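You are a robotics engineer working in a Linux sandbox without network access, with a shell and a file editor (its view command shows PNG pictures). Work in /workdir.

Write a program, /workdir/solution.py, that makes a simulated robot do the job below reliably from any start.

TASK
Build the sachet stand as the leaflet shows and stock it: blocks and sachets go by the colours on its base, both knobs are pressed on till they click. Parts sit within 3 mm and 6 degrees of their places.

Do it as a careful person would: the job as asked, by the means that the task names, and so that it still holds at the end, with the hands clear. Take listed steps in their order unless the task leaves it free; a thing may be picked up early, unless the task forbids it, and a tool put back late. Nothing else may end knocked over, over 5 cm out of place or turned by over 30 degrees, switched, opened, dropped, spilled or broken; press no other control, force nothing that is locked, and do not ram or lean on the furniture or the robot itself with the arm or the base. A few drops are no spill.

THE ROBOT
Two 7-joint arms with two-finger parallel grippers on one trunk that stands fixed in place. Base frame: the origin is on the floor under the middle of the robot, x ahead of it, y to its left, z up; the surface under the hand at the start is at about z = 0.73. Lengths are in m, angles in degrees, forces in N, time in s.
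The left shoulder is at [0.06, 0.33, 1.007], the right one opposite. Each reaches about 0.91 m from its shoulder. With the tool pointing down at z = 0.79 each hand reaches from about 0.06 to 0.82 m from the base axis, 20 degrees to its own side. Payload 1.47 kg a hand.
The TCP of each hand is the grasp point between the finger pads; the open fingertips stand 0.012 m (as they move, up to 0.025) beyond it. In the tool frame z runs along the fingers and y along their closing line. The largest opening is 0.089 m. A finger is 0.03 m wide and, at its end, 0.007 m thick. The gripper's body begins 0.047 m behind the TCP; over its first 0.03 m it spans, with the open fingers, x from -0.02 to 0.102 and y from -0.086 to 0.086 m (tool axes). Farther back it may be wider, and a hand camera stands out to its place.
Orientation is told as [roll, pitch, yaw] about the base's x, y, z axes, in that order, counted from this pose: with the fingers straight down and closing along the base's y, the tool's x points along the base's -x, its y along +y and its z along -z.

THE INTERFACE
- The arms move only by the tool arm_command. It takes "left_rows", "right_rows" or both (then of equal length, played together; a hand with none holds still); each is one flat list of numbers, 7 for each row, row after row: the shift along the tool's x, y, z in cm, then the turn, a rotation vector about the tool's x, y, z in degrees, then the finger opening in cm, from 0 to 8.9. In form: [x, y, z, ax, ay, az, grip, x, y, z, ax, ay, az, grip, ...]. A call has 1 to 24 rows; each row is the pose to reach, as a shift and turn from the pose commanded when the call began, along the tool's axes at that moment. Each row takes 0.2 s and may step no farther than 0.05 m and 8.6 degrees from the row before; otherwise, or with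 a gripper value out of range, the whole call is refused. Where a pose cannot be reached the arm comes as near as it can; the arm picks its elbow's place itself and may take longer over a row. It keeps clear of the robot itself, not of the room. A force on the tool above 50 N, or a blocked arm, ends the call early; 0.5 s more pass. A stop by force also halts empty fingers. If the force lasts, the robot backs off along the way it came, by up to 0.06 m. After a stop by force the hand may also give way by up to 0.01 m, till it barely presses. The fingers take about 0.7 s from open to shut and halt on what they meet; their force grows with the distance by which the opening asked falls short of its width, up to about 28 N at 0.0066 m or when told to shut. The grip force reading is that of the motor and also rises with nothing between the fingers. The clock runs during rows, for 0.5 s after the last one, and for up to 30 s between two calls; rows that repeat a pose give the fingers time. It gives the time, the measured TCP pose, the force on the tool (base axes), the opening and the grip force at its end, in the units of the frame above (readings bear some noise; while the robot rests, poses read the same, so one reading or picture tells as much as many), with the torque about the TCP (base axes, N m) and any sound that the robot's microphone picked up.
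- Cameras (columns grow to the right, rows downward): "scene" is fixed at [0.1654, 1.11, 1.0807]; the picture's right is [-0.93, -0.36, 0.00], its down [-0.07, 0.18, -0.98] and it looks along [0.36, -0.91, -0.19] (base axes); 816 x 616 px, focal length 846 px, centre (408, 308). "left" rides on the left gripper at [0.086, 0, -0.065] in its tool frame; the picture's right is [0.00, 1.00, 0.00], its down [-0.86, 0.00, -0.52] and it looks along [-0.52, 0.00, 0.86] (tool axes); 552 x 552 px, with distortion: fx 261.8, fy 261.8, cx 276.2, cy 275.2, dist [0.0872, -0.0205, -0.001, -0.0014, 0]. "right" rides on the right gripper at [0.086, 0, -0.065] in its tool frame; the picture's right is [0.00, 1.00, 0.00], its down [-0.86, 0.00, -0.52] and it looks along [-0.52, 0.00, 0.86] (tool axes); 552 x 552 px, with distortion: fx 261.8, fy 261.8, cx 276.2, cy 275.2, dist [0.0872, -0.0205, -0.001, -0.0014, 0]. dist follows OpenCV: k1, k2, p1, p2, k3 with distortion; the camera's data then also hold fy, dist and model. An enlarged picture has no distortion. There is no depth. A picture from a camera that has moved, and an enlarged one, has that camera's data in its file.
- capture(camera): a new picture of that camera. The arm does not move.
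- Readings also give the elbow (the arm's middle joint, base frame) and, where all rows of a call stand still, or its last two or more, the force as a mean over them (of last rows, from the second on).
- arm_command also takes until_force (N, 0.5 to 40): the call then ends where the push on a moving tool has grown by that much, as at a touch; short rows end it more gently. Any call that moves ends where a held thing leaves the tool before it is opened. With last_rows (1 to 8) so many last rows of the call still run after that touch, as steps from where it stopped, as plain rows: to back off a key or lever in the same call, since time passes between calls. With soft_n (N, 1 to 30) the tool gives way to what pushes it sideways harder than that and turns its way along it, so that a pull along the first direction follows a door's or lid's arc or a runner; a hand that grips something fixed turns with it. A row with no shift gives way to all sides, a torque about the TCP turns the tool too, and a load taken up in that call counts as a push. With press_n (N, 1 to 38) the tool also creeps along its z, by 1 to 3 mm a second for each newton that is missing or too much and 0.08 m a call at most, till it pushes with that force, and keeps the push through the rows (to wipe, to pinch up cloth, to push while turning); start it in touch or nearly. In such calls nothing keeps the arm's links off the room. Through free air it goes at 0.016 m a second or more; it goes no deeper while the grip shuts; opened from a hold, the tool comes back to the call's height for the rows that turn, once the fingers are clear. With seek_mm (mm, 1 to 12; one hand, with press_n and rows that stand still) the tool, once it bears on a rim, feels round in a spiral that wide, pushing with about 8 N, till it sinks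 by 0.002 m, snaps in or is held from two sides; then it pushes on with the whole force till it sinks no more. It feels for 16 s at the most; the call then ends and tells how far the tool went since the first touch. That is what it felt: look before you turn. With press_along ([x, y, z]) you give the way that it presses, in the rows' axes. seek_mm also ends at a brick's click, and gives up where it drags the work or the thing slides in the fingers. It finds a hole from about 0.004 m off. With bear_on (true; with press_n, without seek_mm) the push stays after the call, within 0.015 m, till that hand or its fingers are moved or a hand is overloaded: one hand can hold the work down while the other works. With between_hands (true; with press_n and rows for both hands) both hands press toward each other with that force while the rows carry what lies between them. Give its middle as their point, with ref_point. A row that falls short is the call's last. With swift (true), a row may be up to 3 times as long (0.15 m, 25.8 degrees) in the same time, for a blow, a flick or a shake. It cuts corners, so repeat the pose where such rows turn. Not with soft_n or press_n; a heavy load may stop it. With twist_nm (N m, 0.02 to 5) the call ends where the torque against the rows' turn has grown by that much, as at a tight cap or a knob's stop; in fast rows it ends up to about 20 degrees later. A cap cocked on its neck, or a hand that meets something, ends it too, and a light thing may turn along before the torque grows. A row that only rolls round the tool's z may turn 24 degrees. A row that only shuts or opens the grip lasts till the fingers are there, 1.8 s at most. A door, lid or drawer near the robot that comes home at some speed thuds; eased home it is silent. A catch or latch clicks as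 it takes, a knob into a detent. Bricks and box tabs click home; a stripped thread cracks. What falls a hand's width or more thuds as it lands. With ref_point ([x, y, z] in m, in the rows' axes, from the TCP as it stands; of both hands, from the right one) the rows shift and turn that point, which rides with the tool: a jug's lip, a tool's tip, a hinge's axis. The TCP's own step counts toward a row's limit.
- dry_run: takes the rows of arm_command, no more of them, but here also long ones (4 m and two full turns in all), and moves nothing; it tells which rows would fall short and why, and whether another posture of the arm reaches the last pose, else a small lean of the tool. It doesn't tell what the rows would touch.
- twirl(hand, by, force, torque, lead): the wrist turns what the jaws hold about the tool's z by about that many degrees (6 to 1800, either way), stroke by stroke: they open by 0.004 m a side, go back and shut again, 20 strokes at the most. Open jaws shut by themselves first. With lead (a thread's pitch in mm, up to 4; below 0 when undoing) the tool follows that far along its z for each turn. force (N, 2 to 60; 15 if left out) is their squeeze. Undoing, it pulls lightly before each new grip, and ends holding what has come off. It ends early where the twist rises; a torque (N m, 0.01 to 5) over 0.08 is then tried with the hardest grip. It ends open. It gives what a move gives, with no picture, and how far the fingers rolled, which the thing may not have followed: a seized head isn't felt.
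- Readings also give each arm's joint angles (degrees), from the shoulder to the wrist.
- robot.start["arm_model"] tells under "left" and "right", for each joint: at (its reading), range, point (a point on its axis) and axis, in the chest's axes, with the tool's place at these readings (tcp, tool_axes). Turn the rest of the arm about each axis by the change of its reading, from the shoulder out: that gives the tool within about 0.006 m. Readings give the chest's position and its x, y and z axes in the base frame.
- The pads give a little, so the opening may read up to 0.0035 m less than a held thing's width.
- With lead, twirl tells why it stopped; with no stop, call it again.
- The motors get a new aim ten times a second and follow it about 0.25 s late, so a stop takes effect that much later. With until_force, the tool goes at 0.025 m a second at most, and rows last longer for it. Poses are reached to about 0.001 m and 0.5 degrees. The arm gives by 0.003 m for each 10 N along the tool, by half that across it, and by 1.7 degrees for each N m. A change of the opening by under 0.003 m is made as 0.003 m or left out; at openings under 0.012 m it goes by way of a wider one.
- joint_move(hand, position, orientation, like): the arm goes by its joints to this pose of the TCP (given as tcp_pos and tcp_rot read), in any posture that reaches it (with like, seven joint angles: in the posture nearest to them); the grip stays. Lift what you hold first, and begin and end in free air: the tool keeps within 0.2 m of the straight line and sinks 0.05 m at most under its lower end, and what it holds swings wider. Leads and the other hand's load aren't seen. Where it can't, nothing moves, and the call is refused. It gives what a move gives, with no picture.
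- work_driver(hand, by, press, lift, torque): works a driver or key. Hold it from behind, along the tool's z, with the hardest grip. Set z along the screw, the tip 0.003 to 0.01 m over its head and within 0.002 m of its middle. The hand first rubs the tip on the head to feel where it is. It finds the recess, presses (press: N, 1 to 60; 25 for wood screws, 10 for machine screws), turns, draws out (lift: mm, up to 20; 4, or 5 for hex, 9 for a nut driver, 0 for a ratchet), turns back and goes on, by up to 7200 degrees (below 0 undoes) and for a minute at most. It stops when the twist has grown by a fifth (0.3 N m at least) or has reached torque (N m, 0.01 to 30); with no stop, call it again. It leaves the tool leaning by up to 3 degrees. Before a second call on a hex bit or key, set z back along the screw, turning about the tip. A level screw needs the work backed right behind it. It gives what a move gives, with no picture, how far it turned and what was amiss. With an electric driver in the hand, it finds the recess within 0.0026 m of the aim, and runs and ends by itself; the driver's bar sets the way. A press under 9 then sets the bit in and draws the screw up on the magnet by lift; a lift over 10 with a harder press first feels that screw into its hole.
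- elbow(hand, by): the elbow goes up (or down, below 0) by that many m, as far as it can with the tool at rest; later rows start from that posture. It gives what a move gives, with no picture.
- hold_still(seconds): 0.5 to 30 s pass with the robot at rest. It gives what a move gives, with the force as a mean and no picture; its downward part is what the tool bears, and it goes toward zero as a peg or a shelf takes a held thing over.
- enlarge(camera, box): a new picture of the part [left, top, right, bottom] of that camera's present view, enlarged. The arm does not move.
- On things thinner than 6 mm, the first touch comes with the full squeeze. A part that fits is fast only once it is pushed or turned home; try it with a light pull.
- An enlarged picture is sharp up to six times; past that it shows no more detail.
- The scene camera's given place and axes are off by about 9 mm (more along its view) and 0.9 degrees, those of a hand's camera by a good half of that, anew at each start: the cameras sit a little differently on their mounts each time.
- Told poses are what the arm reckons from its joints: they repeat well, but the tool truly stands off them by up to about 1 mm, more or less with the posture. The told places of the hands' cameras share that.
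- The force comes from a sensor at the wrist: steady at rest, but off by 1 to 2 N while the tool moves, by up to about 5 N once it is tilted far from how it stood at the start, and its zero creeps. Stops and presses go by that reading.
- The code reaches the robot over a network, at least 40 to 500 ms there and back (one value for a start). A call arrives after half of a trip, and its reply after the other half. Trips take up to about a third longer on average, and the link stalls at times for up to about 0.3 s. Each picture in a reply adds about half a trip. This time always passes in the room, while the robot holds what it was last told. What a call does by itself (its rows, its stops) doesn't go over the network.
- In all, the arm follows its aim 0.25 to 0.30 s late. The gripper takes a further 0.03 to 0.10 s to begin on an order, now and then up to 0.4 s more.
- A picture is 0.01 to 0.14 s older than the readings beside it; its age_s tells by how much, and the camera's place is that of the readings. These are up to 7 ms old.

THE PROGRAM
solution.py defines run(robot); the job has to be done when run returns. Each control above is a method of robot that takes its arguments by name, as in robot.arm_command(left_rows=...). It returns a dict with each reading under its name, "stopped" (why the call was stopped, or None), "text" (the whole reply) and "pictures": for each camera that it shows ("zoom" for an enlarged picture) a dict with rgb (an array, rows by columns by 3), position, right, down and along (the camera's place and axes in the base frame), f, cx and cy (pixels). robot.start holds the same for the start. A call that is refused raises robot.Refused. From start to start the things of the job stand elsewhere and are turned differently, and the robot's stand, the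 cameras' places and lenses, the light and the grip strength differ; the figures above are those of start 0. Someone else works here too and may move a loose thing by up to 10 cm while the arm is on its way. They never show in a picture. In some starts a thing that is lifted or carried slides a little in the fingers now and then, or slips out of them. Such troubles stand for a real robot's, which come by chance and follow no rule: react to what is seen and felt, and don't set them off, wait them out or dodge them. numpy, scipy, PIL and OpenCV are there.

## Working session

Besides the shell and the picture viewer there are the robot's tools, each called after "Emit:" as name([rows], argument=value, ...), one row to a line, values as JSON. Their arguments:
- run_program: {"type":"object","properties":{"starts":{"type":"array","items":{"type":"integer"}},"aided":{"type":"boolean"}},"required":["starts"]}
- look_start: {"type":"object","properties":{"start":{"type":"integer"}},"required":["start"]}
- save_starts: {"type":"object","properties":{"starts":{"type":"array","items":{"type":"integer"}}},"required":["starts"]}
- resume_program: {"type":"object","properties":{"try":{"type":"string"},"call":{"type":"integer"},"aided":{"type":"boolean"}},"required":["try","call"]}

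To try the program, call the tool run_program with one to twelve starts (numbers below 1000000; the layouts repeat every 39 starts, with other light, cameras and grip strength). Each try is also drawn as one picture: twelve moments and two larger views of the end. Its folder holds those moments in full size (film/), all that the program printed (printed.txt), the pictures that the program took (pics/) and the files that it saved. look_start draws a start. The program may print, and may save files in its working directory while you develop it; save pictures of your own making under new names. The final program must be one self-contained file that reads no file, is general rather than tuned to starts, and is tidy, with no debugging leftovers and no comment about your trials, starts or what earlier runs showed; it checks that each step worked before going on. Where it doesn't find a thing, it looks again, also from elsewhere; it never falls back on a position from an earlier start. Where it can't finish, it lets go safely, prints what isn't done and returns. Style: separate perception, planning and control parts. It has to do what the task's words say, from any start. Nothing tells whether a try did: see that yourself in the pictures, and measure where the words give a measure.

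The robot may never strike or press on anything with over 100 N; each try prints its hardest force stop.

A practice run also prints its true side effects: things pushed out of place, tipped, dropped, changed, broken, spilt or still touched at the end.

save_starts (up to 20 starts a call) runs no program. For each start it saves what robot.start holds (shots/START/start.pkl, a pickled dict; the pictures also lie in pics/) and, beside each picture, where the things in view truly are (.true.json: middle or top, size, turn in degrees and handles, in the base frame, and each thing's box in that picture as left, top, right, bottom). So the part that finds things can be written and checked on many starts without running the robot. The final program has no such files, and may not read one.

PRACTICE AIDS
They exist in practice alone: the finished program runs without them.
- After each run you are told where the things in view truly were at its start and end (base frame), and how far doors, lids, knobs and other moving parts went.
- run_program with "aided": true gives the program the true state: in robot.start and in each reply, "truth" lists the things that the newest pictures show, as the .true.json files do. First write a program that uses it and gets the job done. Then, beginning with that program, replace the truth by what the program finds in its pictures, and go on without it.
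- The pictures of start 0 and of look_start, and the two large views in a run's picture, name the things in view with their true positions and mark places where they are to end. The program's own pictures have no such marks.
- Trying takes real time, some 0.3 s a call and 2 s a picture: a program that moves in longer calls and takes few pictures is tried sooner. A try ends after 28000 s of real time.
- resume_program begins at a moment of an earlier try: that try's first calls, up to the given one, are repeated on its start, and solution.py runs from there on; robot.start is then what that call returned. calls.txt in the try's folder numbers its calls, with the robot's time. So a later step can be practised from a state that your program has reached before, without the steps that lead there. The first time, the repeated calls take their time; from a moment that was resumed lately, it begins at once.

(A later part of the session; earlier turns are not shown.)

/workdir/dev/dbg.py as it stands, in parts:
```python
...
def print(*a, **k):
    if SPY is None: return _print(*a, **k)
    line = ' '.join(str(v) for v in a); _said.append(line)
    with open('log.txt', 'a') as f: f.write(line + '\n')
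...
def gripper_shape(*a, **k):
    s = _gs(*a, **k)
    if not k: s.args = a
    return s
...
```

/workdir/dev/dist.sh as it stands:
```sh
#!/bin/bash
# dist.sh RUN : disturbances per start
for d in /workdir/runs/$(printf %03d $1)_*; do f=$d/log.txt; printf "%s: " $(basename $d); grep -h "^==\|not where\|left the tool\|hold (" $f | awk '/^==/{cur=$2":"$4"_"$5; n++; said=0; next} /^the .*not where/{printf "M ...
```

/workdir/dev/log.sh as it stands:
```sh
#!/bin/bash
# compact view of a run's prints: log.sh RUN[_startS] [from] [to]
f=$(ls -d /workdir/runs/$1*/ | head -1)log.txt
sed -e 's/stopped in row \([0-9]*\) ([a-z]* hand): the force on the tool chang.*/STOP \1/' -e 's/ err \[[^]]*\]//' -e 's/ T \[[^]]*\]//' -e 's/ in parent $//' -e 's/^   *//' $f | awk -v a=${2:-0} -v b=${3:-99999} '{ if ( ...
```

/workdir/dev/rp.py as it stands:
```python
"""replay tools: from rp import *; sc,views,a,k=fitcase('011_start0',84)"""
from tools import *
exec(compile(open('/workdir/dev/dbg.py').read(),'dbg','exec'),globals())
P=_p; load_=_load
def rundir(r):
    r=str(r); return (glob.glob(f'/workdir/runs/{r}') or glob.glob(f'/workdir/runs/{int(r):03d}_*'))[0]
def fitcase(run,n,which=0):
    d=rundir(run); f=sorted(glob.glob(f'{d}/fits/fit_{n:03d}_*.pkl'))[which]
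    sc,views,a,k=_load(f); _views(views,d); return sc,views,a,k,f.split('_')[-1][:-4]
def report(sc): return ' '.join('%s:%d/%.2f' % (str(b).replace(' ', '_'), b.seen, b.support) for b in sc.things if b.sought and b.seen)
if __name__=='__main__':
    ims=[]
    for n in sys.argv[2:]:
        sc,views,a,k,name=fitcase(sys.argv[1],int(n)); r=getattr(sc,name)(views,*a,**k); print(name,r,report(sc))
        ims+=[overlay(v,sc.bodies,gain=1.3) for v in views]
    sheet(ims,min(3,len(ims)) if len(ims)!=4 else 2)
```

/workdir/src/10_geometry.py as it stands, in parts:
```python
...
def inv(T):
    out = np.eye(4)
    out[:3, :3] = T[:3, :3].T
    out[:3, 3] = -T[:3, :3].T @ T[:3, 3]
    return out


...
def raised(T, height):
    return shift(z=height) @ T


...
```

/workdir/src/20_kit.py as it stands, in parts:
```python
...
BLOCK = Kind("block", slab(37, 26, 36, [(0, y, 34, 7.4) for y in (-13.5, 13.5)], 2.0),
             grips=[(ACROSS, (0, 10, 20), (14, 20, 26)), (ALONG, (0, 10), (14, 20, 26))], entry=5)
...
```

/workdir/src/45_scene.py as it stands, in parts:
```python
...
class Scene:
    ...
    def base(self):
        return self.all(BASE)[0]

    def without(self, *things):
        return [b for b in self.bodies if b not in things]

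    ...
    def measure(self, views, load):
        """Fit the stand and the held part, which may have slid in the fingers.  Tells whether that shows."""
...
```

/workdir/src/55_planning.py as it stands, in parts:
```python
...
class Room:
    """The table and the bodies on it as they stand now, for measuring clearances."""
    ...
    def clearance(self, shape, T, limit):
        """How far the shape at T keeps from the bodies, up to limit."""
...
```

Emit:
run_program(starts=[1,2,3,5,7,9,10,11,12,13])

```text
start 1: the program ran to its end; ended at 758 s after 479 calls; force stops 0; side effects: none; picture: runs/020_start1/film.png
truly, at the start (base frame, m): stand base middle [0.668, -0.114, 0.738], turned -91.0 degrees; end board middle [0.577, 0.122, 0.816], turned 0.0 degrees; side rail middle [0.645, 0.198, 0.755], turned 0.0 degrees; end board middle [0.713, 0.122, 0.816], turned 0.0 degrees; side rail middle [0.645, 0.16, 0.755], turned 0.0 degrees; top bar middle [0.537, -0.077, 0.736], turned 110.0 degrees; drinks sign middle [0.645, 0.084, 0.758], turned 0.0 degrees; sachet block middle [0.818, -0.205, 0.748], turned 83.0 degrees; lime sachet middle [0.63, -0.385, 0.775], turned -90.0 degrees; lime sachet middle [0.732, -0.385, 0.775], turned -90.0 degrees; sachet block middle [0.513, -0.263, 0.748], turned -133.0 degrees; cherry sachet middle [0.559, -0.385, 0.775], turned -90.0 degrees; cherry sachet middle [0.661, -0.385, 0.775], turned -90.0 degrees; sachet block middle [0.651, -0.295, 0.748], turned 10.0 degrees; plum sachet middle [0.593, -0.385, 0.775], turned -90.0 degrees; plum sachet middle [0.695, -0.385, 0.775], turned -90.0 degrees
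truly, at the end (base frame, m): stand base middle [0.668, -0.114, 0.738], turned -91.0 degrees; end board middle [0.666, -0.219, 0.817], turned -1.0 degrees; side rail middle [0.626, -0.113, 0.766], turned -91.0 degrees; end board middle [0.67, -0.009, 0.817], turned -1.0 degrees; side rail middle [0.71, -0.115, 0.766], turned -91.0 degrees; top bar middle [0.669, -0.113, 0.877], turned 89.0 degrees; drinks sign middle [0.669, -0.114, 0.898], turned 88.0 degrees; sachet block middle [0.669, -0.048, 0.759], turned 179.0 degrees; lime sachet middle [0.669, -0.063, 0.786], turned -1.0 degrees; lime sachet middle [0.67, -0.034, 0.786], turned -1.0 degrees; sachet block middle [0.669, -0.114, 0.759], turned -1.0 degrees; cherry sachet middle [0.668, -0.129, 0.786], turned -1.0 degrees; cherry sachet middle [0.669, -0.102, 0.786], turned -1.0 degrees; sachet block middle [0.667, -0.18, 0.759], turned -1.0 degrees; plum sachet middle [0.668, -0.165, 0.786], turned -1.0 degrees; plum sachet middle [0.667, -0.194, 0.786], turned -1.0 degrees
clicked True; clicked True; END calls 479 sim 757.6 real 623 waiting 428 | fitted 17

start 2: the program ran to its end; ended at 742 s after 491 calls; force stops 0; side effects: none; picture: runs/020_start2/film.png
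truly, at the start (base frame, m): stand base middle [0.688, -0.098, 0.738], turned -96.0 degrees; end board middle [0.577, 0.122, 0.816], turned 0.0 degrees; side rail middle [0.645, 0.198, 0.755], turned 0.0 degrees; end board middle [0.713, 0.122, 0.816], turned 0.0 degrees; side rail middle [0.645, 0.16, 0.755], turned 0.0 degrees; top bar middle [0.498, -0.097, 0.736], turned 90.0 degrees; drinks sign middle [0.645, 0.084, 0.758], turned 0.0 degrees; sachet block middle [0.749, -0.292, 0.748], turned -170.0 degrees; lime sachet middle [0.63, -0.385, 0.775], turned -90.0 degrees; lime sachet middle [0.732, -0.385, 0.775], turned -90.0 degrees; sachet block middle [0.505, -0.288, 0.748], turned -158.0 degrees; cherry sachet middle [0.559, -0.385, 0.775], turned -90.0 degrees; cherry sachet middle [0.661, -0.385, 0.775], turned -90.0 degrees; sachet block middle [0.636, -0.3, 0.748], turned -6.0 degrees; plum sachet middle [0.593, -0.385, 0.775], turned -90.0 degrees; plum sachet middle [0.695, -0.385, 0.775], turned -90.0 degrees
truly, at the end (base frame, m): stand base middle [0.688, -0.098, 0.738], turned -95.0 degrees; end board middle [0.677, -0.203, 0.817], turned -5.0 degrees; side rail middle [0.645, -0.094, 0.766], turned -96.0 degrees; end board middle [0.698, 0.006, 0.817], turned -5.0 degrees; side rail middle [0.729, -0.102, 0.766], turned -96.0 degrees; top bar middle [0.687, -0.098, 0.877], turned 84.0 degrees; drinks sign middle [0.687, -0.097, 0.898], turned 84.0 degrees; sachet block middle [0.694, -0.033, 0.759], turned -5.0 degrees; lime sachet middle [0.692, -0.047, 0.786], turned -5.0 degrees; lime sachet middle [0.695, -0.019, 0.786], turned -4.0 degrees; sachet block middle [0.688, -0.098, 0.759], turned -5.0 degrees; cherry sachet middle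 [0.687, -0.112, 0.786], turned -5.0 degrees; cherry sachet middle [0.689, -0.085, 0.786], turned -5.0 degrees; sachet block middle [0.681, -0.164, 0.759], turned -5.0 degrees; plum sachet middle [0.68, -0.178, 0.786], turned -5.0 degrees; plum sachet middle [0.683, -0.149, 0.786], turned -5.0 degrees
clicked True; clicked True; END calls 491 sim 742.2 real 643 waiting 448 | fitted 17

start 3: the program ran to its end; ended at 708 s after 457 calls; force stops 0; side effects: none; picture: runs/020_start3/film.png
truly, at the start (base frame, m): stand base middle [0.496, -0.045, 0.738], turned -87.0 degrees; end board middle [0.427, 0.172, 0.816], turned 0.0 degrees; side rail middle [0.495, 0.248, 0.755], turned 0.0 degrees; end board middle [0.563, 0.172, 0.816], turned 0.0 degrees; side rail middle [0.495, 0.21, 0.755], turned 0.0 degrees; top bar middle [0.379, -0.057, 0.736], turned 101.0 degrees; drinks sign middle [0.495, 0.134, 0.758], turned 0.0 degrees; sachet block middle [0.65, -0.271, 0.748], turned 83.0 degrees; lime sachet middle [0.48, -0.335, 0.775], turned -90.0 degrees; lime sachet middle [0.582, -0.335, 0.775], turned -90.0 degrees; sachet block middle [0.337, -0.303, 0.748], turned 62.0 degrees; cherry sachet middle [0.409, -0.335, 0.775], turned -90.0 degrees; cherry sachet middle [0.511, -0.335, 0.775], turned -90.0 degrees; sachet block middle [0.483, -0.237, 0.748], turned 163.0 degrees; plum sachet middle [0.443, -0.335, 0.775], turned -90.0 degrees; plum sachet middle [0.545, -0.335, 0.775], turned -90.0 degrees
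truly, at the end (base frame, m): stand base middle [0.496, -0.045, 0.738], turned -87.0 degrees; end board middle [0.501, -0.15, 0.817], turned 3.0 degrees; side rail middle [0.454, -0.047, 0.766], turned -87.0 degrees; end board middle [0.49, 0.06, 0.817], turned 3.0 degrees; side rail middle [0.537, -0.043, 0.766], turned -87.0 degrees; top bar middle [0.496, -0.045, 0.877], turned 93.0 degrees; drinks sign middle [0.496, -0.045, 0.898], turned 93.0 degrees; sachet block middle [0.493, 0.021, 0.759], turned -177.0 degrees; lime sachet middle [0.494, 0.006, 0.786], turned 3.0 degrees; lime sachet middle [0.492, 0.034, 0.786], turned -177.0 degrees; sachet block middle [0.496, -0.045, 0.759], turned -177.0 degrees; cherry sachet middle [0.496, -0.057, 0.786], turned 3.0 degrees; cherry sachet middle [0.494, -0.03, 0.786], turned -178.0 degrees; sachet block middle [0.499, -0.111, 0.759], turned -177.0 degrees; plum sachet middle [0.5, -0.124, 0.786], turned 3.0 degrees; plum sachet middle [0.498, -0.099, 0.786], turned 3.0 degrees
clicked True; clicked True; END calls 457 sim 707.6 real 621 waiting 430 | fitted 17

start 5: the program ran to its end; ended at 852 s after 503 calls; force stops 0; side effects: none; picture: runs/020_start5/film.png
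truly, at the start (base frame, m): stand base middle [0.677, -0.032, 0.738], turned -92.0 degrees; end board middle [0.627, 0.172, 0.816], turned 0.0 degrees; side rail middle [0.695, 0.248, 0.755], turned 0.0 degrees; end board middle [0.763, 0.172, 0.816], turned 0.0 degrees; side rail middle [0.695, 0.21, 0.755], turned 0.0 degrees; top bar middle [0.576, -0.027, 0.736], turned -88.0 degrees; drinks sign middle [0.695, 0.134, 0.758], turned 0.0 degrees; sachet block middle [0.774, -0.223, 0.748], turned 103.0 degrees; lime sachet middle [0.68, -0.335, 0.775], turned -90.0 degrees; lime sachet middle [0.782, -0.335, 0.775], turned -90.0 degrees; sachet block middle [0.565, -0.234, 0.748], turned -114.0 degrees; cherry sachet middle [0.609, -0.335, 0.775], turned -90.0 degrees; cherry sachet middle [0.711, -0.335, 0.775], turned -90.0 degrees; sachet block middle [0.665, -0.24, 0.748], turned -175.0 degrees; plum sachet middle [0.643, -0.335, 0.775], turned -90.0 degrees; plum sachet middle [0.745, -0.335, 0.775], turned -90.0 degrees
truly, at the end (base frame, m): stand base middle [0.677, -0.032, 0.738], turned -92.0 degrees; end board middle [0.674, -0.137, 0.817], turned -2.0 degrees; side rail middle [0.635, -0.031, 0.766], turned -92.0 degrees; end board middle [0.68, 0.073, 0.817], turned -1.0 degrees; side rail middle [0.719, -0.033, 0.766], turned -92.0 degrees; top bar middle [0.677, -0.031, 0.877], turned 89.0 degrees; drinks sign middle [0.678, -0.032, 0.898], turned -91.0 degrees; sachet block middle [0.679, 0.034, 0.759], turned 178.0 degrees; lime sachet middle [0.679, 0.021, 0.786], turned -3.0 degrees; lime sachet middle [0.681, 0.048, 0.786], turned -2.0 degrees; sachet block middle [0.678, -0.031, 0.759], turned -1.0 degrees; cherry sachet middle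 [0.678, -0.043, 0.786], turned -1.0 degrees; cherry sachet middle [0.679, -0.019, 0.786], turned -1.0 degrees; sachet block middle [0.676, -0.098, 0.759], turned 179.0 degrees; plum sachet middle [0.677, -0.084, 0.786], turned -1.0 degrees; plum sachet middle [0.676, -0.11, 0.786], turned -1.0 degrees
clicked True; clicked True; END calls 503 sim 851.4 real 674 waiting 475 | fitted 17

start 7: the program ran to its end; ended at 417 s after 249 calls; force stops 0; side effects: none; picture: runs/020_start7/film.png
truly, at the start (base frame, m): stand base middle [0.62, 0.05, 0.738], turned -90.0 degrees; end board middle [0.527, 0.272, 0.816], turned 0.0 degrees; side rail middle [0.595, 0.348, 0.755], turned 0.0 degrees; end board middle [0.663, 0.272, 0.816], turned 0.0 degrees; side rail middle [0.595, 0.31, 0.755], turned 0.0 degrees; top bar middle [0.469, 0.051, 0.736], turned -107.0 degrees; drinks sign middle [0.595, 0.234, 0.758], turned 0.0 degrees; sachet block middle [0.707, -0.122, 0.748], turned -12.0 degrees; lime sachet middle [0.58, -0.235, 0.775], turned -90.0 degrees; lime sachet middle [0.682, -0.235, 0.775], turned -90.0 degrees; sachet block middle [0.44, -0.144, 0.748], turned 148.0 degrees; cherry sachet middle [0.509, -0.235, 0.775], turned -90.0 degrees; cherry sachet middle [0.611, -0.235, 0.775], turned -90.0 degrees; sachet block middle [0.565, -0.139, 0.748], turned -33.0 degrees; plum sachet middle [0.543, -0.235, 0.775], turned -90.0 degrees; plum sachet middle [0.645, -0.235, 0.775], turned -90.0 degrees
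truly, at the end (base frame, m): stand base middle [0.62, 0.05, 0.738], turned -90.0 degrees; end board middle [0.527, 0.351, 0.778], turned -2.0 degrees; side rail middle [0.595, 0.348, 0.755], turned 0.0 degrees; end board middle [0.663, 0.272, 0.816], turned 0.0 degrees; side rail middle [0.595, 0.31, 0.755], turned 0.0 degrees; top bar middle [0.469, 0.051, 0.736], turned -107.0 degrees; drinks sign middle [0.595, 0.234, 0.758], turned 0.0 degrees; sachet block middle [0.62, 0.117, 0.759], turned 0.0 degrees; lime sachet middle [0.621, 0.101, 0.786], turned -180.0 degrees; lime sachet middle [0.62, 0.132, 0.786], turned -180.0 degrees; sachet block middle [0.619, 0.05, 0.759], turned -180.0 degrees; cherry sachet middle [0.619, 0.035, 0.786], turned -180.0 degrees; cherry sachet middle [0.619, 0.063, 0.786], turned -179.0 degrees; sachet block middle [0.62, -0.016, 0.759], turned 1.0 degrees; plum sachet middle [0.62, -0.031, 0.786], turned 1.0 degrees; plum sachet middle [0.62, -0.004, 0.786], turned 1.0 degrees
<run_path>.Trouble: the left arm did not get there (stopped in row 5 (left hand): the held thing left the tool; END calls 249 sim 417.0 real 390 waiting 246 | fitted 9

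start 9: the program ran to its end; ended at 714 s after 464 calls; force stops 0; side effects: none; picture: runs/020_start9/film.png
truly, at the start (base frame, m): stand base middle [0.605, -0.089, 0.738], turned -88.0 degrees; end board middle [0.527, 0.122, 0.816], turned 0.0 degrees; side rail middle [0.595, 0.198, 0.755], turned 0.0 degrees; end board middle [0.663, 0.122, 0.816], turned 0.0 degrees; side rail middle [0.595, 0.16, 0.755], turned 0.0 degrees; top bar middle [0.468, -0.074, 0.736], turned -87.0 degrees; drinks sign middle [0.595, 0.084, 0.758], turned 0.0 degrees; sachet block middle [0.742, -0.28, 0.748], turned 107.0 degrees; lime sachet middle [0.58, -0.385, 0.775], turned -90.0 degrees; lime sachet middle [0.682, -0.385, 0.775], turned -90.0 degrees; sachet block middle [0.481, -0.281, 0.748], turned -10.0 degrees; cherry sachet middle [0.509, -0.385, 0.775], turned -90.0 degrees; cherry sachet middle [0.611, -0.385, 0.775], turned -90.0 degrees; sachet block middle [0.646, -0.285, 0.748], turned 6.0 degrees; plum sachet middle [0.543, -0.385, 0.775], turned -90.0 degrees; plum sachet middle [0.645, -0.385, 0.775], turned -90.0 degrees
truly, at the end (base frame, m): stand base middle [0.605, -0.089, 0.738], turned -88.0 degrees; end board middle [0.601, 0.016, 0.817], turned 2.0 degrees; side rail middle [0.563, -0.09, 0.766], turned -88.0 degrees; end board middle [0.609, -0.194, 0.817], turned 2.0 degrees; side rail middle [0.647, -0.088, 0.766], turned -88.0 degrees; top bar middle [0.605, -0.089, 0.877], turned -88.0 degrees; drinks sign middle [0.605, -0.089, 0.898], turned -88.0 degrees; sachet block middle [0.603, -0.023, 0.759], turned -178.0 degrees; lime sachet middle [0.603, -0.038, 0.786], turned 2.0 degrees; lime sachet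 middle [0.603, -0.011, 0.786], turned 2.0 degrees; sachet block middle [0.605, -0.089, 0.759], turned -178.0 degrees; cherry sachet middle [0.605, -0.077, 0.786], turned 3.0 degrees; cherry sachet middle [0.607, -0.102, 0.786], turned 2.0 degrees; sachet block middle [0.608, -0.155, 0.759], turned 2.0 degrees; plum sachet middle [0.607, -0.14, 0.786], turned 2.0 degrees; plum sachet middle [0.608, -0.167, 0.786], turned 2.0 degrees
clicked True; clicked True; END calls 464 sim 713.6 real 615 waiting 423 | fitted 17

start 10: the program ran to its end; ended at 182 s after 84 calls; force stops 0; side effects: none; picture: runs/020_start10/film.png
truly, at the start (base frame, m): stand base middle [0.67, 0.013, 0.738], turned -109.0 degrees; end board middle [0.577, 0.222, 0.816], turned 0.0 degrees; side rail middle [0.645, 0.298, 0.755], turned 0.0 degrees; end board middle [0.713, 0.222, 0.816], turned 0.0 degrees; side rail middle [0.645, 0.26, 0.755], turned 0.0 degrees; top bar middle [0.505, 0.023, 0.736], turned -99.0 degrees; drinks sign middle [0.645, 0.184, 0.758], turned 0.0 degrees; sachet block middle [0.856, -0.156, 0.748], turned -79.0 degrees; lime sachet middle [0.63, -0.285, 0.775], turned -90.0 degrees; lime sachet middle [0.732, -0.285, 0.775], turned -90.0 degrees; sachet block middle [0.552, -0.17, 0.748], turned -176.0 degrees; cherry sachet middle [0.559, -0.285, 0.775], turned -90.0 degrees; cherry sachet middle [0.661, -0.285, 0.775], turned -90.0 degrees; sachet block middle [0.757, -0.173, 0.748], turned 8.0 degrees; plum sachet middle [0.593, -0.285, 0.775], turned -90.0 degrees; plum sachet middle [0.695, -0.285, 0.775], turned -90.0 degrees
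truly, at the end (base frame, m): stand base middle [0.67, 0.013, 0.738], turned -109.0 degrees; end board middle [0.577, 0.222, 0.816], turned 0.0 degrees; side rail middle [0.645, 0.298, 0.755], turned 0.0 degrees; end board middle [0.713, 0.222, 0.816], turned 0.0 degrees; side rail middle [0.645, 0.26, 0.755], turned 0.0 degrees; top bar middle [0.505, 0.023, 0.736], turned -99.0 degrees; drinks sign middle [0.645, 0.184, 0.758], turned 0.0 degrees; sachet block middle [0.856, -0.156, 0.748], turned -79.0 degrees; lime sachet middle [0.63, -0.285, 0.775], turned -90.0 degrees; lime sachet middle [0.732, -0.285, 0.775], turned -90.0 degrees; sachet block middle [0.516, -0.132, 0.748], turned 178.0 degrees; cherry sachet middle [0.559, -0.285, 0.775], turned -90.0 degrees; cherry sachet middle [0.661, -0.285, 0.775], turned -90.0 degrees; sachet block middle [0.649, -0.05, 0.759], turned -19.0 degrees; plum sachet middle [0.593, -0.285, 0.775], turned -90.0 degrees; plum sachet middle [0.695, -0.285, 0.775], turned -90.0 degrees
the red block is not where it was; <run_path>.Trouble: the right arm did not get there (stopped in row 6 (right hand): the held thing left the to; END calls 84 sim 182.2 real 193 waiting 77 | fitted 1

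start 11: the program ran to its end; ended at 533 s after 283 calls; force stops 0; side effects: st lime1 is still touched; picture: runs/020_start11/film.png
truly, at the start (base frame, m): stand base middle [0.626, 0.104, 0.738], turned -95.0 degrees; end board middle [0.527, 0.322, 0.816], turned 0.0 degrees; side rail middle [0.595, 0.398, 0.755], turned 0.0 degrees; end board middle [0.663, 0.322, 0.816], turned 0.0 degrees; side rail middle [0.595, 0.36, 0.755], turned 0.0 degrees; top bar middle [0.44, 0.102, 0.736], turned -91.0 degrees; drinks sign middle [0.595, 0.284, 0.758], turned 0.0 degrees; sachet block middle [0.7, -0.086, 0.748], turned -85.0 degrees; lime sachet middle [0.579, -0.185, 0.775], turned -90.0 degrees; lime sachet middle [0.681, -0.185, 0.775], turned -90.0 degrees; sachet block middle [0.444, -0.098, 0.748], turned 63.0 degrees; cherry sachet middle [0.509, -0.185, 0.775], turned -90.0 degrees; cherry sachet middle [0.611, -0.185, 0.775], turned -90.0 degrees; sachet block middle [0.558, -0.07, 0.748], turned 0.0 degrees; plum sachet middle [0.543, -0.185, 0.775], turned -90.0 degrees; plum sachet middle [0.645, -0.185, 0.775], turned -90.0 degrees
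truly, at the end (base frame, m): stand base middle [0.626, 0.104, 0.738], turned -95.0 degrees; end board middle [0.527, 0.322, 0.816], turned 0.0 degrees; side rail middle [0.595, 0.398, 0.755], turned 0.0 degrees; end board middle [0.663, 0.322, 0.816], turned 0.0 degrees; side rail middle [0.595, 0.36, 0.755], turned 0.0 degrees; top bar middle [0.44, 0.102, 0.736], turned -91.0 degrees; drinks sign middle [0.595, 0.284, 0.758], turned 0.0 degrees; sachet block middle [0.631, 0.171, 0.759], turned 175.0 degrees; lime sachet middle [0.631, 0.184, 0.786], turned -5.0 degrees; lime sachet middle [0.621, 0.16, 0.824], turned 175.0 degrees; sachet block middle [0.625, 0.104, 0.759], turned 175.0 degrees; cherry sachet middle [0.625, 0.089, 0.786], turned 176.0 degrees; cherry sachet middle [0.628, 0.118, 0.786], turned 175.0 degrees; sachet block middle [0.621, 0.039, 0.759], turned -4.0 degrees; plum sachet middle [0.622, 0.051, 0.786], turned 176.0 degrees; plum sachet middle [0.621, 0.025, 0.786], turned 175.0 degrees
<run_path>.Trouble: the green sachet does not go in; END calls 283 sim 532.6 real 451 waiting 304 | fitted 8

start 12: the program ran to its end; ended at 726 s after 482 calls; force stops 0; side effects: none; picture: runs/020_start12/film.png
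truly, at the start (base frame, m): stand base middle [0.622, -0.016, 0.738], turned -87.0 degrees; end board middle [0.527, 0.222, 0.816], turned 0.0 degrees; side rail middle [0.595, 0.298, 0.755], turned 0.0 degrees; end board middle [0.663, 0.222, 0.816], turned 0.0 degrees; side rail middle [0.595, 0.26, 0.755], turned 0.0 degrees; top bar middle [0.474, -0.015, 0.736], turned 112.0 degrees; drinks sign middle [0.595, 0.184, 0.758], turned 0.0 degrees; sachet block middle [0.739, -0.182, 0.748], turned -111.0 degrees; lime sachet middle [0.58, -0.285, 0.775], turned -90.0 degrees; lime sachet middle [0.682, -0.285, 0.775], turned -90.0 degrees; sachet block middle [0.463, -0.19, 0.748], turned 13.0 degrees; cherry sachet middle [0.509, -0.285, 0.775], turned -90.0 degrees; cherry sachet middle [0.611, -0.285, 0.775], turned -90.0 degrees; sachet block middle [0.619, -0.194, 0.748], turned 172.0 degrees; plum sachet middle [0.543, -0.285, 0.775], turned -90.0 degrees; plum sachet middle [0.645, -0.285, 0.775], turned -90.0 degrees
truly, at the end (base frame, m): stand base middle [0.622, -0.016, 0.738], turned -87.0 degrees; end board middle [0.628, -0.121, 0.817], turned 3.0 degrees; side rail middle [0.581, -0.019, 0.766], turned -87.0 degrees; end board middle [0.617, 0.088, 0.817], turned 3.0 degrees; side rail middle [0.664, -0.015, 0.766], turned -87.0 degrees; top bar middle [0.622, -0.016, 0.877], turned 93.0 degrees; drinks sign middle [0.622, -0.016, 0.898], turned -87.0 degrees; sachet block middle [0.619, 0.049, 0.759], turned 3.0 degrees; lime sachet middle [0.62, 0.037, 0.786], turned 3.0 degrees; lime sachet middle [0.619, 0.064, 0.786], turned -177.0 degrees; sachet block middle [0.622, -0.017, 0.759], turned 3.0 degrees; cherry sachet middle [0.621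, -0.002, 0.786], turned 3.0 degrees; cherry sachet middle [0.623, -0.029, 0.786], turned 4.0 degrees; sachet block middle [0.625, -0.083, 0.759], turned -177.0 degrees; plum sachet middle [0.626, -0.098, 0.786], turned 3.0 degrees; plum sachet middle [0.624, -0.071, 0.786], turned 3.0 degrees
clicked True; clicked True; END calls 482 sim 726.4 real 620 waiting 440 | fitted 17

start 13: the program ran to its end; ended at 245 s after 139 calls; force stops 0; side effects: st bin lime is still touched; picture: runs/020_start13/film.png
truly, at the start (base frame, m): stand base middle [0.703, 0.034, 0.738], turned -92.0 degrees; end board middle [0.577, 0.272, 0.816], turned 0.0 degrees; side rail middle [0.645, 0.348, 0.755], turned 0.0 degrees; end board middle [0.713, 0.272, 0.816], turned 0.0 degrees; side rail middle [0.645, 0.31, 0.755], turned 0.0 degrees; top bar middle [0.538, 0.061, 0.736], turned -77.0 degrees; drinks sign middle [0.645, 0.234, 0.758], turned 0.0 degrees; sachet block middle [0.814, -0.104, 0.748], turned 75.0 degrees; lime sachet middle [0.63, -0.235, 0.775], turned -90.0 degrees; lime sachet middle [0.732, -0.235, 0.775], turned -90.0 degrees; sachet block middle [0.509, -0.139, 0.748], turned -93.0 degrees; cherry sachet middle [0.559, -0.235, 0.775], turned -90.0 degrees; cherry sachet middle [0.661, -0.235, 0.775], turned -90.0 degrees; sachet block middle [0.697, -0.146, 0.748], turned -5.0 degrees; plum sachet middle [0.593, -0.235, 0.775], turned -90.0 degrees; plum sachet middle [0.695, -0.235, 0.775], turned -90.0 degrees
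truly, at the end (base frame, m): stand base middle [0.702, 0.031, 0.738], turned -92.0 degrees; end board middle [0.577, 0.272, 0.816], turned 0.0 degrees; side rail middle [0.645, 0.348, 0.755], turned 0.0 degrees; end board middle [0.713, 0.272, 0.816], turned 0.0 degrees; side rail middle [0.645, 0.31, 0.755], turned 0.0 degrees; top bar middle [0.538, 0.061, 0.736], turned -77.0 degrees; drinks sign middle [0.645, 0.234, 0.758], turned 0.0 degrees; sachet block middle [0.703, 0.097, 0.768], turned 178.0 degrees; lime sachet middle [0.63, -0.235, 0.775], turned -90.0 degrees; lime sachet middle [0.732, -0.235, 0.775], turned -90.0 degrees; sachet block middle [0.702, 0.031, 0.759], turned -2.0 degrees; cherry sachet middle [0.559, -0.235, 0.775], turned -90.0 degrees; cherry sachet middle [0.661, -0.235, 0.775], turned -90.0 degrees; sachet block middle [0.7, -0.035, 0.759], turned -1.0 degrees; plum sachet middle [0.593, -0.235, 0.775], turned -90.0 degrees; plum sachet middle [0.695, -0.235, 0.775], turned -90.0 degrees
<run_path>.Trouble: the green block does not go in; END calls 139 sim 245.0 real 268 waiting 143 | fitted 2
```

```bash
cd /workdir; dev/dist.sh 20; dev/log.sh 020_start7 235 250 | head -12;  dev/log.sh 020_start10 54 85 | grep -v "^File\|^~\|^self\|^\^" | head -24; dev/log.sh 020_start13 78 140 | grep -v "^File\|^~\|^self\|^\^" | cut -c1-190| head -50
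```

```text
020_start1: 17 plans
020_start10: MOVED(#56:red_block) DROP(#75:red_block #84 [564.7 -90.2 841. ]) 3 plans
020_start11: slid(#222:green_sachet -2,5,3°) 9 plans
020_start12: slid(#129:blue_sachet -0,4,-0°) 17 plans
020_start13: 3 plans
020_start2: slid(#33:blue_block -1,5,1°) slid(#212:green_sachet -1,3,-2°) 17 plans
020_start3: slid(#288:side_rail -2,1,4°) 17 plans
020_start5: slid(#198:red_sachet -2,3,1°) slid(#220:green_sachet -3,2,-0°) slid(#242:green_sachet -2,2,-2°) 17 plans
020_start7: slid(#126:blue_sachet -1,4,-0°) DROP(#238:end_board #249 [ 525.2 268.1 1010.6]) 10 plans
020_start9: slid(#130:blue_sachet 1,6,-0°) slid(#203:green_sachet -2,2,-0°) 17 plans
fit_238_inspect 0.6s base:713/0.81 green_sachet:378/0.98 red_block:151/0.99 green_block:547/0.98 blue_block:89/0.94 True
at (620.2 129.9 745.2 | -2.9 0.0 0.6) in parent (79.2 -0.6 15.2 | -2.3 2.3 -89.6)
fitted: green sachet
== #238 391s end board left tilt 10 bite 40 at -2 open 24/18 drop 0 cost 1.0 (0.3s)
fit_243_locate 0.1s rack_of_boards:101/1.00 sign:62/0.94 end_board:181/0.88 end_board:2/1.00 side_rail:136/0.96 side_rail:135/0.98 True
at (527.3 272.7 734.9 | -0.2 0.0 0.2) in parent (-68.4 -18.4 5.0 | -0.1 0.0 0.1)
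fit_245_locate 0.1s rack_of_boards:96/1.00 sign:54/0.93 end_board:177/0.94 side_rail:129/0.95 side_rail:129/0.97 True
at (527.3 273.3 734.9 | 0.0 0.1 -0.2) in parent (-68.4 -17.9 5.0 | 0.1 0.1 -0.3)
#246 412s l [524.6 272.8 882.8] F [-0.2, -0.5, 0.2] w 0.0236  
#248 415s l [524.4 272.6 903. ] F [-0.4, -0.4, -0.8] w 0.006  
#249 417s l [ 525.2  268.1 1010.6] F [-0.2, 0.1, -0.3] w 0.0 STOP 5 (left hand): the held thing left the tool; the commanded pose is now the measured o 
Traceback (most recent call last):
fit_056_inspect 0.3s base:966/0.86 blue_block:790/0.96 True
at (649.4 -49.5 741.0 | 0.2 -0.1 -18.5) in parent (-65.9 -0.5 11.0 | 0.1 -0.2 -89.9)
fitted: blue block
== #56 110s red block right tilt 10 bite 26 at 0 open 89/86 drop 0 cost 1.4 (0.0s)
fit_059_locate 0.1s red_block:363/0.96 True
at (551.0 -168.7 730.0 | 0.0 -0.0 4.4)
fit_061_locate 0.0s red_block:363/0.14 False
at (551.0 -168.7 730.0 | 0.0 -0.0 4.4)
the red block is not where it was
fit_075_identify 2.7s red_block:1505/0.65 (501.7 -150.3 729.9 | -0.0 0.0 0.8)
== #75 162s red block right tilt 10 bite 26 at 0 open 89/86 drop 0 cost 1.3 (0.0s)
fit_078_locate 0.1s red_block:363/0.99 True
at (501.1 -151.0 730.0 | 0.0 0.0 0.8)
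fit_080_locate 0.2s red_block:363/0.99 True
at (500.9 -151.2 730.2 | 0.0 0.0 0.8)
#81 177s r [ 501.2 -153.   757.8] F [-0.5, -0.1, -0.3] w 0.0883  
#83 180s r [ 501.6 -152.6  777.9] F [-0.2, 0.0, -0.8] w 0.074  
#84 182s r [564.7 -90.2 841. ] F [-0.7, 0.0, -0.6] w 0.0 STOP 6 (right hand): the held thing left the tool; the commanded pose is now the measured  
Traceback (most recent call last):
else: _run(SPY)
builder.build()
hand.go(*path, rest=rest)
raise Trouble(f"the {self.side} arm did not get there ({early})")
<run_path>.Trouble: the right arm did not get there (stopped in row 6 (right hand): the held thing left the tool; the commanded pose is now the measured one)
fit_081_inspect 0.5s base:800/0.85 red_block:974/0.99 blue_block:607/0.98 True
at (703.8 34.9 740.9 | 0.1 0.2 178.6) in parent (-0.3 -0.2 10.9 | 0.2 0.0 90.3)
fitted: red block
== #81 152s green block right tilt 35 bite 20 at 0 open 89/86 drop 0 cost 7.3 (0.0s)
fit_083_locate 0.1s green_block:335/1.00 True
at (815.3 -104.6 729.9 | 0.0 0.0 75.1)
fit_085_locate 0.2s green_block:292/1.00 True
at (815.1 -104.5 729.6 | 0.0 0.0 75.1)
#86 162s r [791.8 -97.6 761.6] F [0.2, 0.0, -0.3] w 0.0888  
#88 165s r [791.4 -97.7 782.2] F [0.2, -0.4, -0.8] w 0.0741  
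fit_093_measure 2.0s base:728/0.86 red_block:384/0.99 green_block:985/0.98 blue_block:144/0.99 True
miss (0.5 -2.1 30.6 | 0.1 -0.4 0.0) hold (0.8 -1.0 0.4 | 0.1 -0.0 0.1) drift (0.9 0.3 0.0 | 0.0 -0.1 0.1) (-0.9 -0.4 -0.6 | -0.1 -0.0 0.0) base (702.9 34.7 730.0 | -0.0 -0.0 88.2)
#94 176s r [705.   76.1 782.9] F [0.0, 0.1, -0.6] w 0.0741  
fit_098_measure 1.9s base:918/0.89 red_block:482/0.98 green_block:1288/0.98 blue_block:66/0.98 True
miss (-0.5 -0.0 10.2 | 0.0 0.0 0.1) hold (0.9 -1.0 0.4 | 0.1 -0.2 0.1) drift (0.8 0.2 -0.1 | 0.0 0.1 0.1) (-0.8 -0.5 -0.4 | -0.1 -0.1 0.0) base (702.8 34.6 730.0 | -0.0 -0.0 88.2)
#99 181s r [704.9  77.1 777.3] F [0.4, 0.6, 0.5] w 0.0741 STOP 10  
low (-0.3 -1.2 4.8 | -0.3 -0.1 0.0)
#100 183s r [703.7  76.8 777. ] F [0.9, 2.6, 0.7] w 0.0741 STOP 7 ( 
low (0.3 -1.1 4.3 | 0.2 -0.0 -0.2)
#101 185s r [704.4  76.6 776.8] F [0.2, 2.5, 0.6] w 0.0741 STOP 7 ( 
low (0.8 -0.3 4.1 | 0.2 -0.3 -0.4)
#102 187s r [704.5  76.6 777.1] F [0.1, 2.4, 1.0] w 0.0741 STOP 7 ( 
low (-0.9 -0.0 4.4 | 0.1 0.1 -0.3)
#103 189s r [704.2  75.8 778. ] F [0.1, 3.4, 1.1] w 0.0741 STOP 6 ( 
low (0.6 -0.8 5.4 | -0.1 0.3 0.5)
#104 190s r [705.5  75.6 777.5] F [0.0, 2.1, 1.0] w 0.0741 STOP 6 ( 
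low (-0.7 1.4 4.9 | -0.1 0.2 -0.1)
#105 193s r [704.5  74.5 777.7] F [0.6, 3.0, 1.2] w 0.0741 STOP 8 ( 
low (-1.6 1.1 5.1 | -0.0 0.1 -0.6)
#106 194s r [705.3  75.3 777.7] F [-0.5, 2.7, 0.9] w 0.0741 STOP 6 ( 
low (0.7 0.2 5.0 | 0.1 -0.1 0.4)
#107 196s r [705.   75.2 777.6] F [0.0, -0.1, 1.6] w 0.0741 STOP 5 ( 
low (-1.3 2.3 4.9 | 0.1 0.1 -0.1)
#108 198s r [703.1  75.4 776.8] F [0.9, 0.6, 1.2] w 0.0741 STOP 8 ( 
low (0.9 -0.8 4.0 | 0.3 -0.1 0.0)
fit_113_measure 1.5s base:910/0.85 red_block:486/0.99 green_block:1282/0.98 blue_block:62/0.97 True
miss (0.1 -1.4 9.5 | 0.1 0.1 -0.3) hold (0.8 -1.0 0.4 | 0.1 -0.1 0.1) drift (1.1 0.2 0.0 | 0.0 -0.1 0.1) (-0.8 -0.3 -0.7 | -0.1 -0.0 0.1) base (702.4 33.4 730.0 | -0.0 -0.0 88.5)
#114 204s r [703.8  75.6 777.4] F [0.1, 0.2, 0.6] w 0.0741 STOP 10  
low (-0.3 -1.0 5.1 | -0.3 -0.1 -0.2)
#115 206s r [704.   75.7 777.4] F [0.3, 0.2, 0.4] w 0.0741 STOP 6 ( 
low (-0.1 -0.6 5.1 | -0.3 -0.1 -0.1)
#116 208s r [703.2  75.6 777.1] F [0.4, 1.5, 0.8] w 0.0741 STOP 6 ( 
low (-0.4 -0.8 4.5 | 0.3 0.0 -0.2)
#117 210s r [703.6  75.4 777.1] F [0.4, 2.8, 0.8] w 0.0741 STOP 7 ( 
low (0.6 -1.0 4.6 | 0.2 0.0 -0.2)
#118 212s r [703.5  75.4 777. ] F [0.5, 2.6, 1.0] w 0.0741 STOP 7 ( 
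low (-0.3 0.5 4.5 | 0.2 0.0 -0.2)
#119 214s r [702.2  75.  776.9] F [1.0, 3.1, 0.9] w 0.0741 STOP 8 ( 
low (0.9 -1.1 4.4 | 0.2 -0.1 0.2)
#120 216s r [703.5  75.  776.8] F [0.2, 2.8, 1.1] w 0.0741 STOP 6 ( 
```

View /workdir/runs/020_start7/film.png

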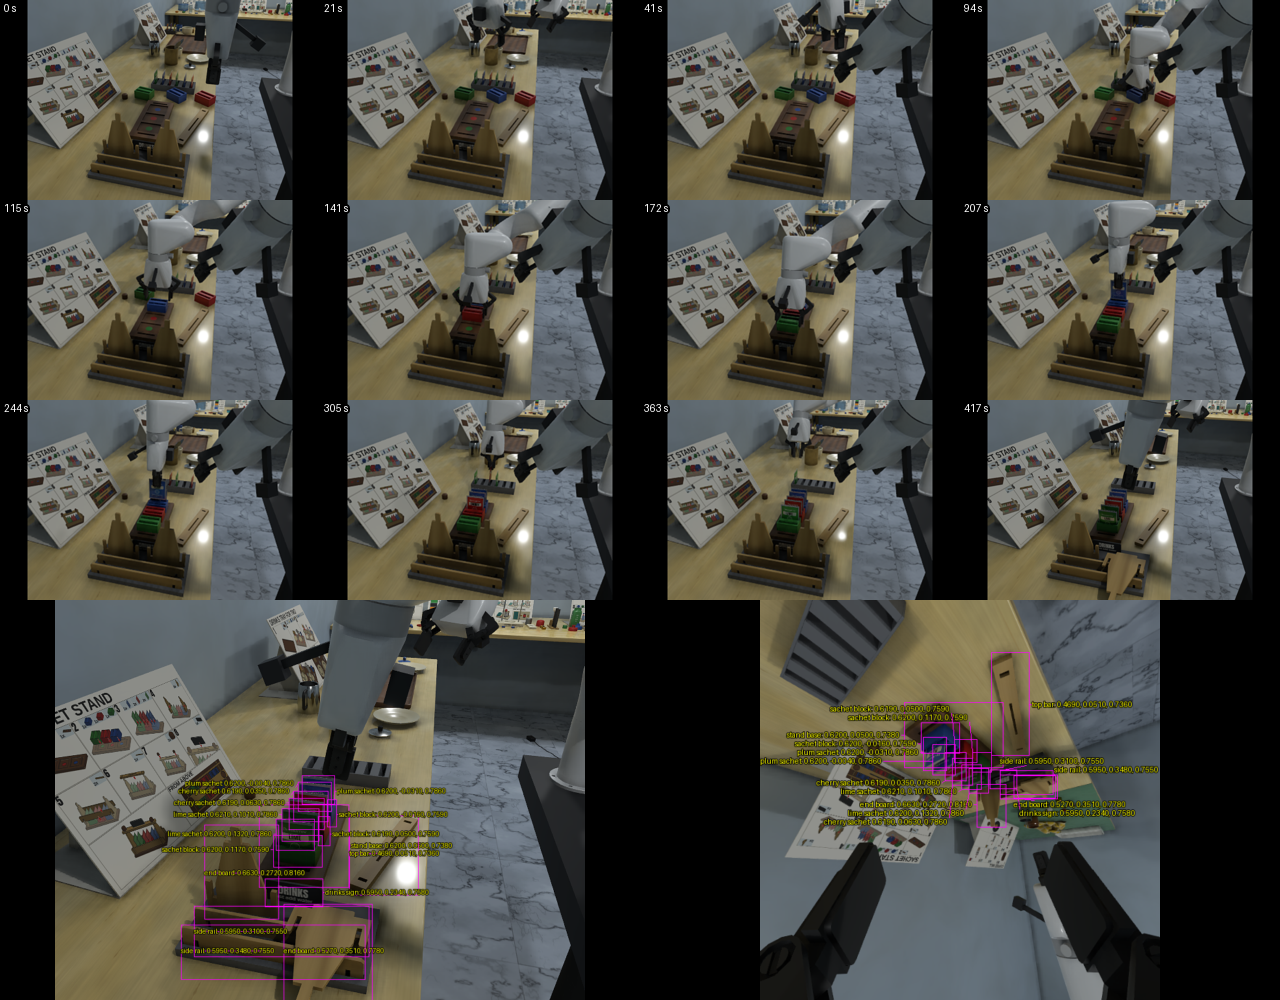

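```bash
cd /workdir && dev/log.sh 020_start11 222 283 | grep -v "^File\|^~\|^self\|^\^" | cut -c1-200| grep -v "^low\|^#2[3-7]" | head -30; dev/log.sh 020_start11 238 250 | cut -c1-100 | head -14; ./py dev/rp.py 020_start13 113 && cp tmp/m.png tmp/m2.png; ./py dev/rp.py 020_start11 237
```

```text
fit_222_inspect 0.6s base:621/0.73 green_sachet:415/0.98 red_block:187/0.94 green_block:485/0.88 blue_block:202/0.91 True
at (632.8 181.3 745.2 | 1.0 6.2 174.9) in parent (77.8 -0.4 15.2 | 3.6 2.8 89.7)
fitted: green sachet
== #222 422s green sachet right tilt 30 bite 28 at -11 open 24/18 drop 0 cost 3.4 (0.0s)
fit_228_locate 0.1s rack_of_sachets:215/0.89 green_sachet:120/0.99 True
at (679.4 -184.0 736.2 | 1.9 1.9 90.2) in parent (84.6 0.9 4.0 | 1.9 2.1 90.2)
fit_230_locate 0.1s rack_of_sachets:199/0.87 green_sachet:132/0.95 True
at (678.7 -185.0 736.3 | 2.2 2.2 89.7) in parent (84.1 0.1 4.0 | 2.2 2.4 89.8)
fit_237_measure 2.0s base:528/0.83 green_sachet:473/0.86 red_block:346/0.97 green_block:524/0.98 blue_block:100/0.94 True
miss (7.0 -0.7 51.9 | 0.2 -3.3 0.3) hold (-1.9 0.9 5.3 | 0.2 3.4 -0.2) drift (-0.4 0.1 0.3 | 0.1 -0.0 -0.0) (0.0 0.2 0.2 | 0.1 0.1 -0.0) base (626.0 103.9 730.0 | -0.0 -0.0 85.4)
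fit_242_measure 0.9s base:863/0.87 green_sachet:523/0.88 red_block:475/0.97 green_block:594/0.99 blue_block:107/0.90 True
miss (1.6 -0.6 36.5 | -0.3 -0.1 0.0) hold (-1.7 0.9 5.7 | 0.1 3.5 -0.4) drift (-0.4 0.1 0.6 | 0.1 0.0 0.0) (0.1 0.1 0.0 | 0.1 0.1 -0.0) base (626.0 104.0 730.0 | -0.0 -0.0 85.4)
fit_257_measure 1.2s base:848/0.85 green_sachet:499/0.55 red_block:418/0.94 green_block:578/0.96 blue_block:107/0.90 True
miss (-21.8 -3.8 34.3 | -1.8 12.7 -0.0) hold (-5.1 1.9 6.4 | -1.2 -8.9 -1.3) drift (-0.2 0.1 0.4 | 0.1 -0.0 0.0) (0.1 0.1 -0.1 | 0.1 0.1 -0.0) base (626.0 104.0 730.0 | -0.0 -0.0 85.4)
fit_272_measure 1.0s base:871/0.86 green_sachet:460/0.47 red_block:430/0.89 green_block:608/0.95 blue_block:106/0.92 True
miss (-2.5 -0.8 40.1 | -0.6 -2.1 -0.3) hold (-7.6 2.3 0.9 | -1.5 -6.8 -1.3) drift (-0.5 -0.0 0.5 | -0.0 0.0 -0.0) (-0.0 0.0 0.1 | 0.1 0.1 -0.0) base (626.0 104.0 730.0 | -0.0 -0.0 85.4)
#280 527s r [621.3 160.  852.4] F [1.8, 0.0, 1.5] w 0.0068 STOP 3 ( 
#281 529s r [624.  156.9 851.4] F [1.2, 0.5, 1.4] w 0.0064 STOP 4 ( 
#282 530s r [625.8 160.2 850.4] F [1.7, -0.2, 1.6] w 0.0068 STOP 4 ( 
Traceback (most recent call last):
else: _run(SPY)
builder.build()
raise Trouble(f"the {thing} does not go in")
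<run_path>.Trouble: the green sachet does not go in
END calls 283 sim 532.6 real 451 waiting 304
#238 461s r [619.1 159.1 873.2] F [-0.4, 0.2, -0.1] w 0.0064  
fit_242_measure 0.9s base:863/0.87 green_sachet:523/0.88 red_block:475/0.97 green_block:594/0.99 blu
miss (1.6 -0.6 36.5 | -0.3 -0.1 0.0) hold (-1.7 0.9 5.7 | 0.1 3.5 -0.4) drift (-0.4 0.1 0.6 | 0.1 0.
#243 467s r [617.8 158.9 862.4] F [0.0, 0.4, 0.5] w 0.0064 STOP 12  
low (0.8 -0.1 25.8 | 0.2 -0.4 -0.0)
#244 469s r [618.6 159.9 861.9] F [-0.7, -0.1, 0.9] w 0.0064 STOP 5 ( 
low (0.6 0.3 25.2 | 0.2 -0.2 -0.0)
#245 471s r [616.4 159.8 861.9] F [-0.2, 0.3, 0.3] w 0.0064 STOP 4 ( 
low (-0.2 0.3 25.2 | -0.2 0.0 -0.0)
#246 473s r [619.5 158.4 861.1] F [-0.1, 0.3, 0.4] w 0.0064 STOP 5 ( 
low (0.8 0.2 24.4 | 0.1 0.0 0.0)
#247 474s r [618.  161.  861.2] F [0.4, 0.1, 0.7] w 0.0064 STOP 4 ( 
low (0.7 0.4 24.5 | 0.1 -0.1 0.0)
#248 476s r [616.1 158.2 861.2] F [0.3, 0.6, 0.5] w 0.0064 STOP 4 ( 
measure True base:910/0.85 red_block:486/0.99 green_block:1282/0.98 blue_block:62/0.97
measure True base:528/0.83 green_sachet:473/0.86 red_block:346/0.97 green_block:524/0.98 blue_block:100/0.94
```

View /workdir/tmp/m2.png

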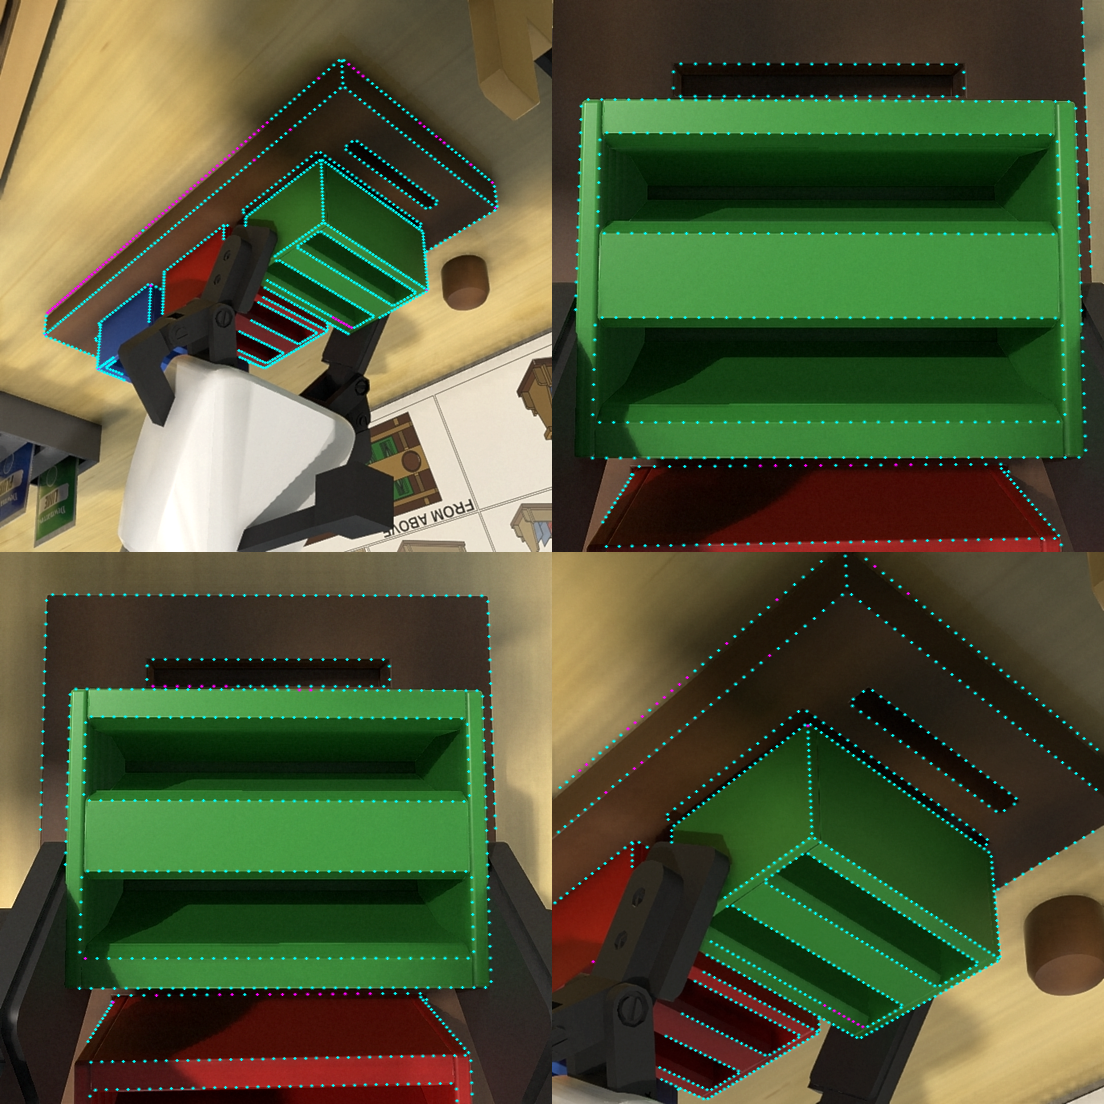

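```bash
cd /workdir && cat > tmp/a.py <<'E'
from rp import *
for r,n in (('020_start13',98),('020_start11',242)):
    sc,views,a,k,name=fitcase(r,n); sc.measure(views,*a); th=a[0]; hold=th.parent
    G=inv(th.world)@hold.parent.world
    print(P(G),P(inv(sc.base.T)@th.world))
    W=th.world
    for down in range(0,40,3):
        T=raised(W,-down)@G
        print(down,[(str(b),round(Room([b]).clearance(gripper_shape(74 if th.kind is BLOCK else 6),T,9),1)) for b in sc.without(th) if Room([b]).clearance(gripper_shape(74 if th.kind is BLOCK else 6),T,9)<9])
        if th.kind is BLOCK and down>9: break
E
./py tmp/a.py; ./py dev/rp.py 020_start11 242 257
```

```text
(-1.0 23.7 33.1 | 107.1 -107.0 33.8) (66.0 -0.5 21.2 | -0.0 0.0 90.1)
0 [('red block', np.float64(2.3))]
3 [('red block', np.float64(0.6))]
6 [('red block', np.float64(-1.1))]
9 [('base', np.float64(6.7)), ('red block', np.float64(-1.6))]
12 [('base', np.float64(3.7)), ('red block', np.float64(-1.6))]
(-12.6 0.9 91.7 | 175.2 -0.6 41.3) (52.3 -1.7 51.5 | -0.3 0.2 -90.4)
0 []
3 []
6 []
9 []
12 []
15 []
18 []
21 []
24 []
27 []
30 []
33 []
36 []
39 []
measure True base:863/0.87 green_sachet:523/0.88 red_block:475/0.97 green_block:594/0.99 blue_block:107/0.90
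measure True base:848/0.85 green_sachet:499/0.55 red_block:418/0.94 green_block:578/0.96 blue_block:107/0.90
```

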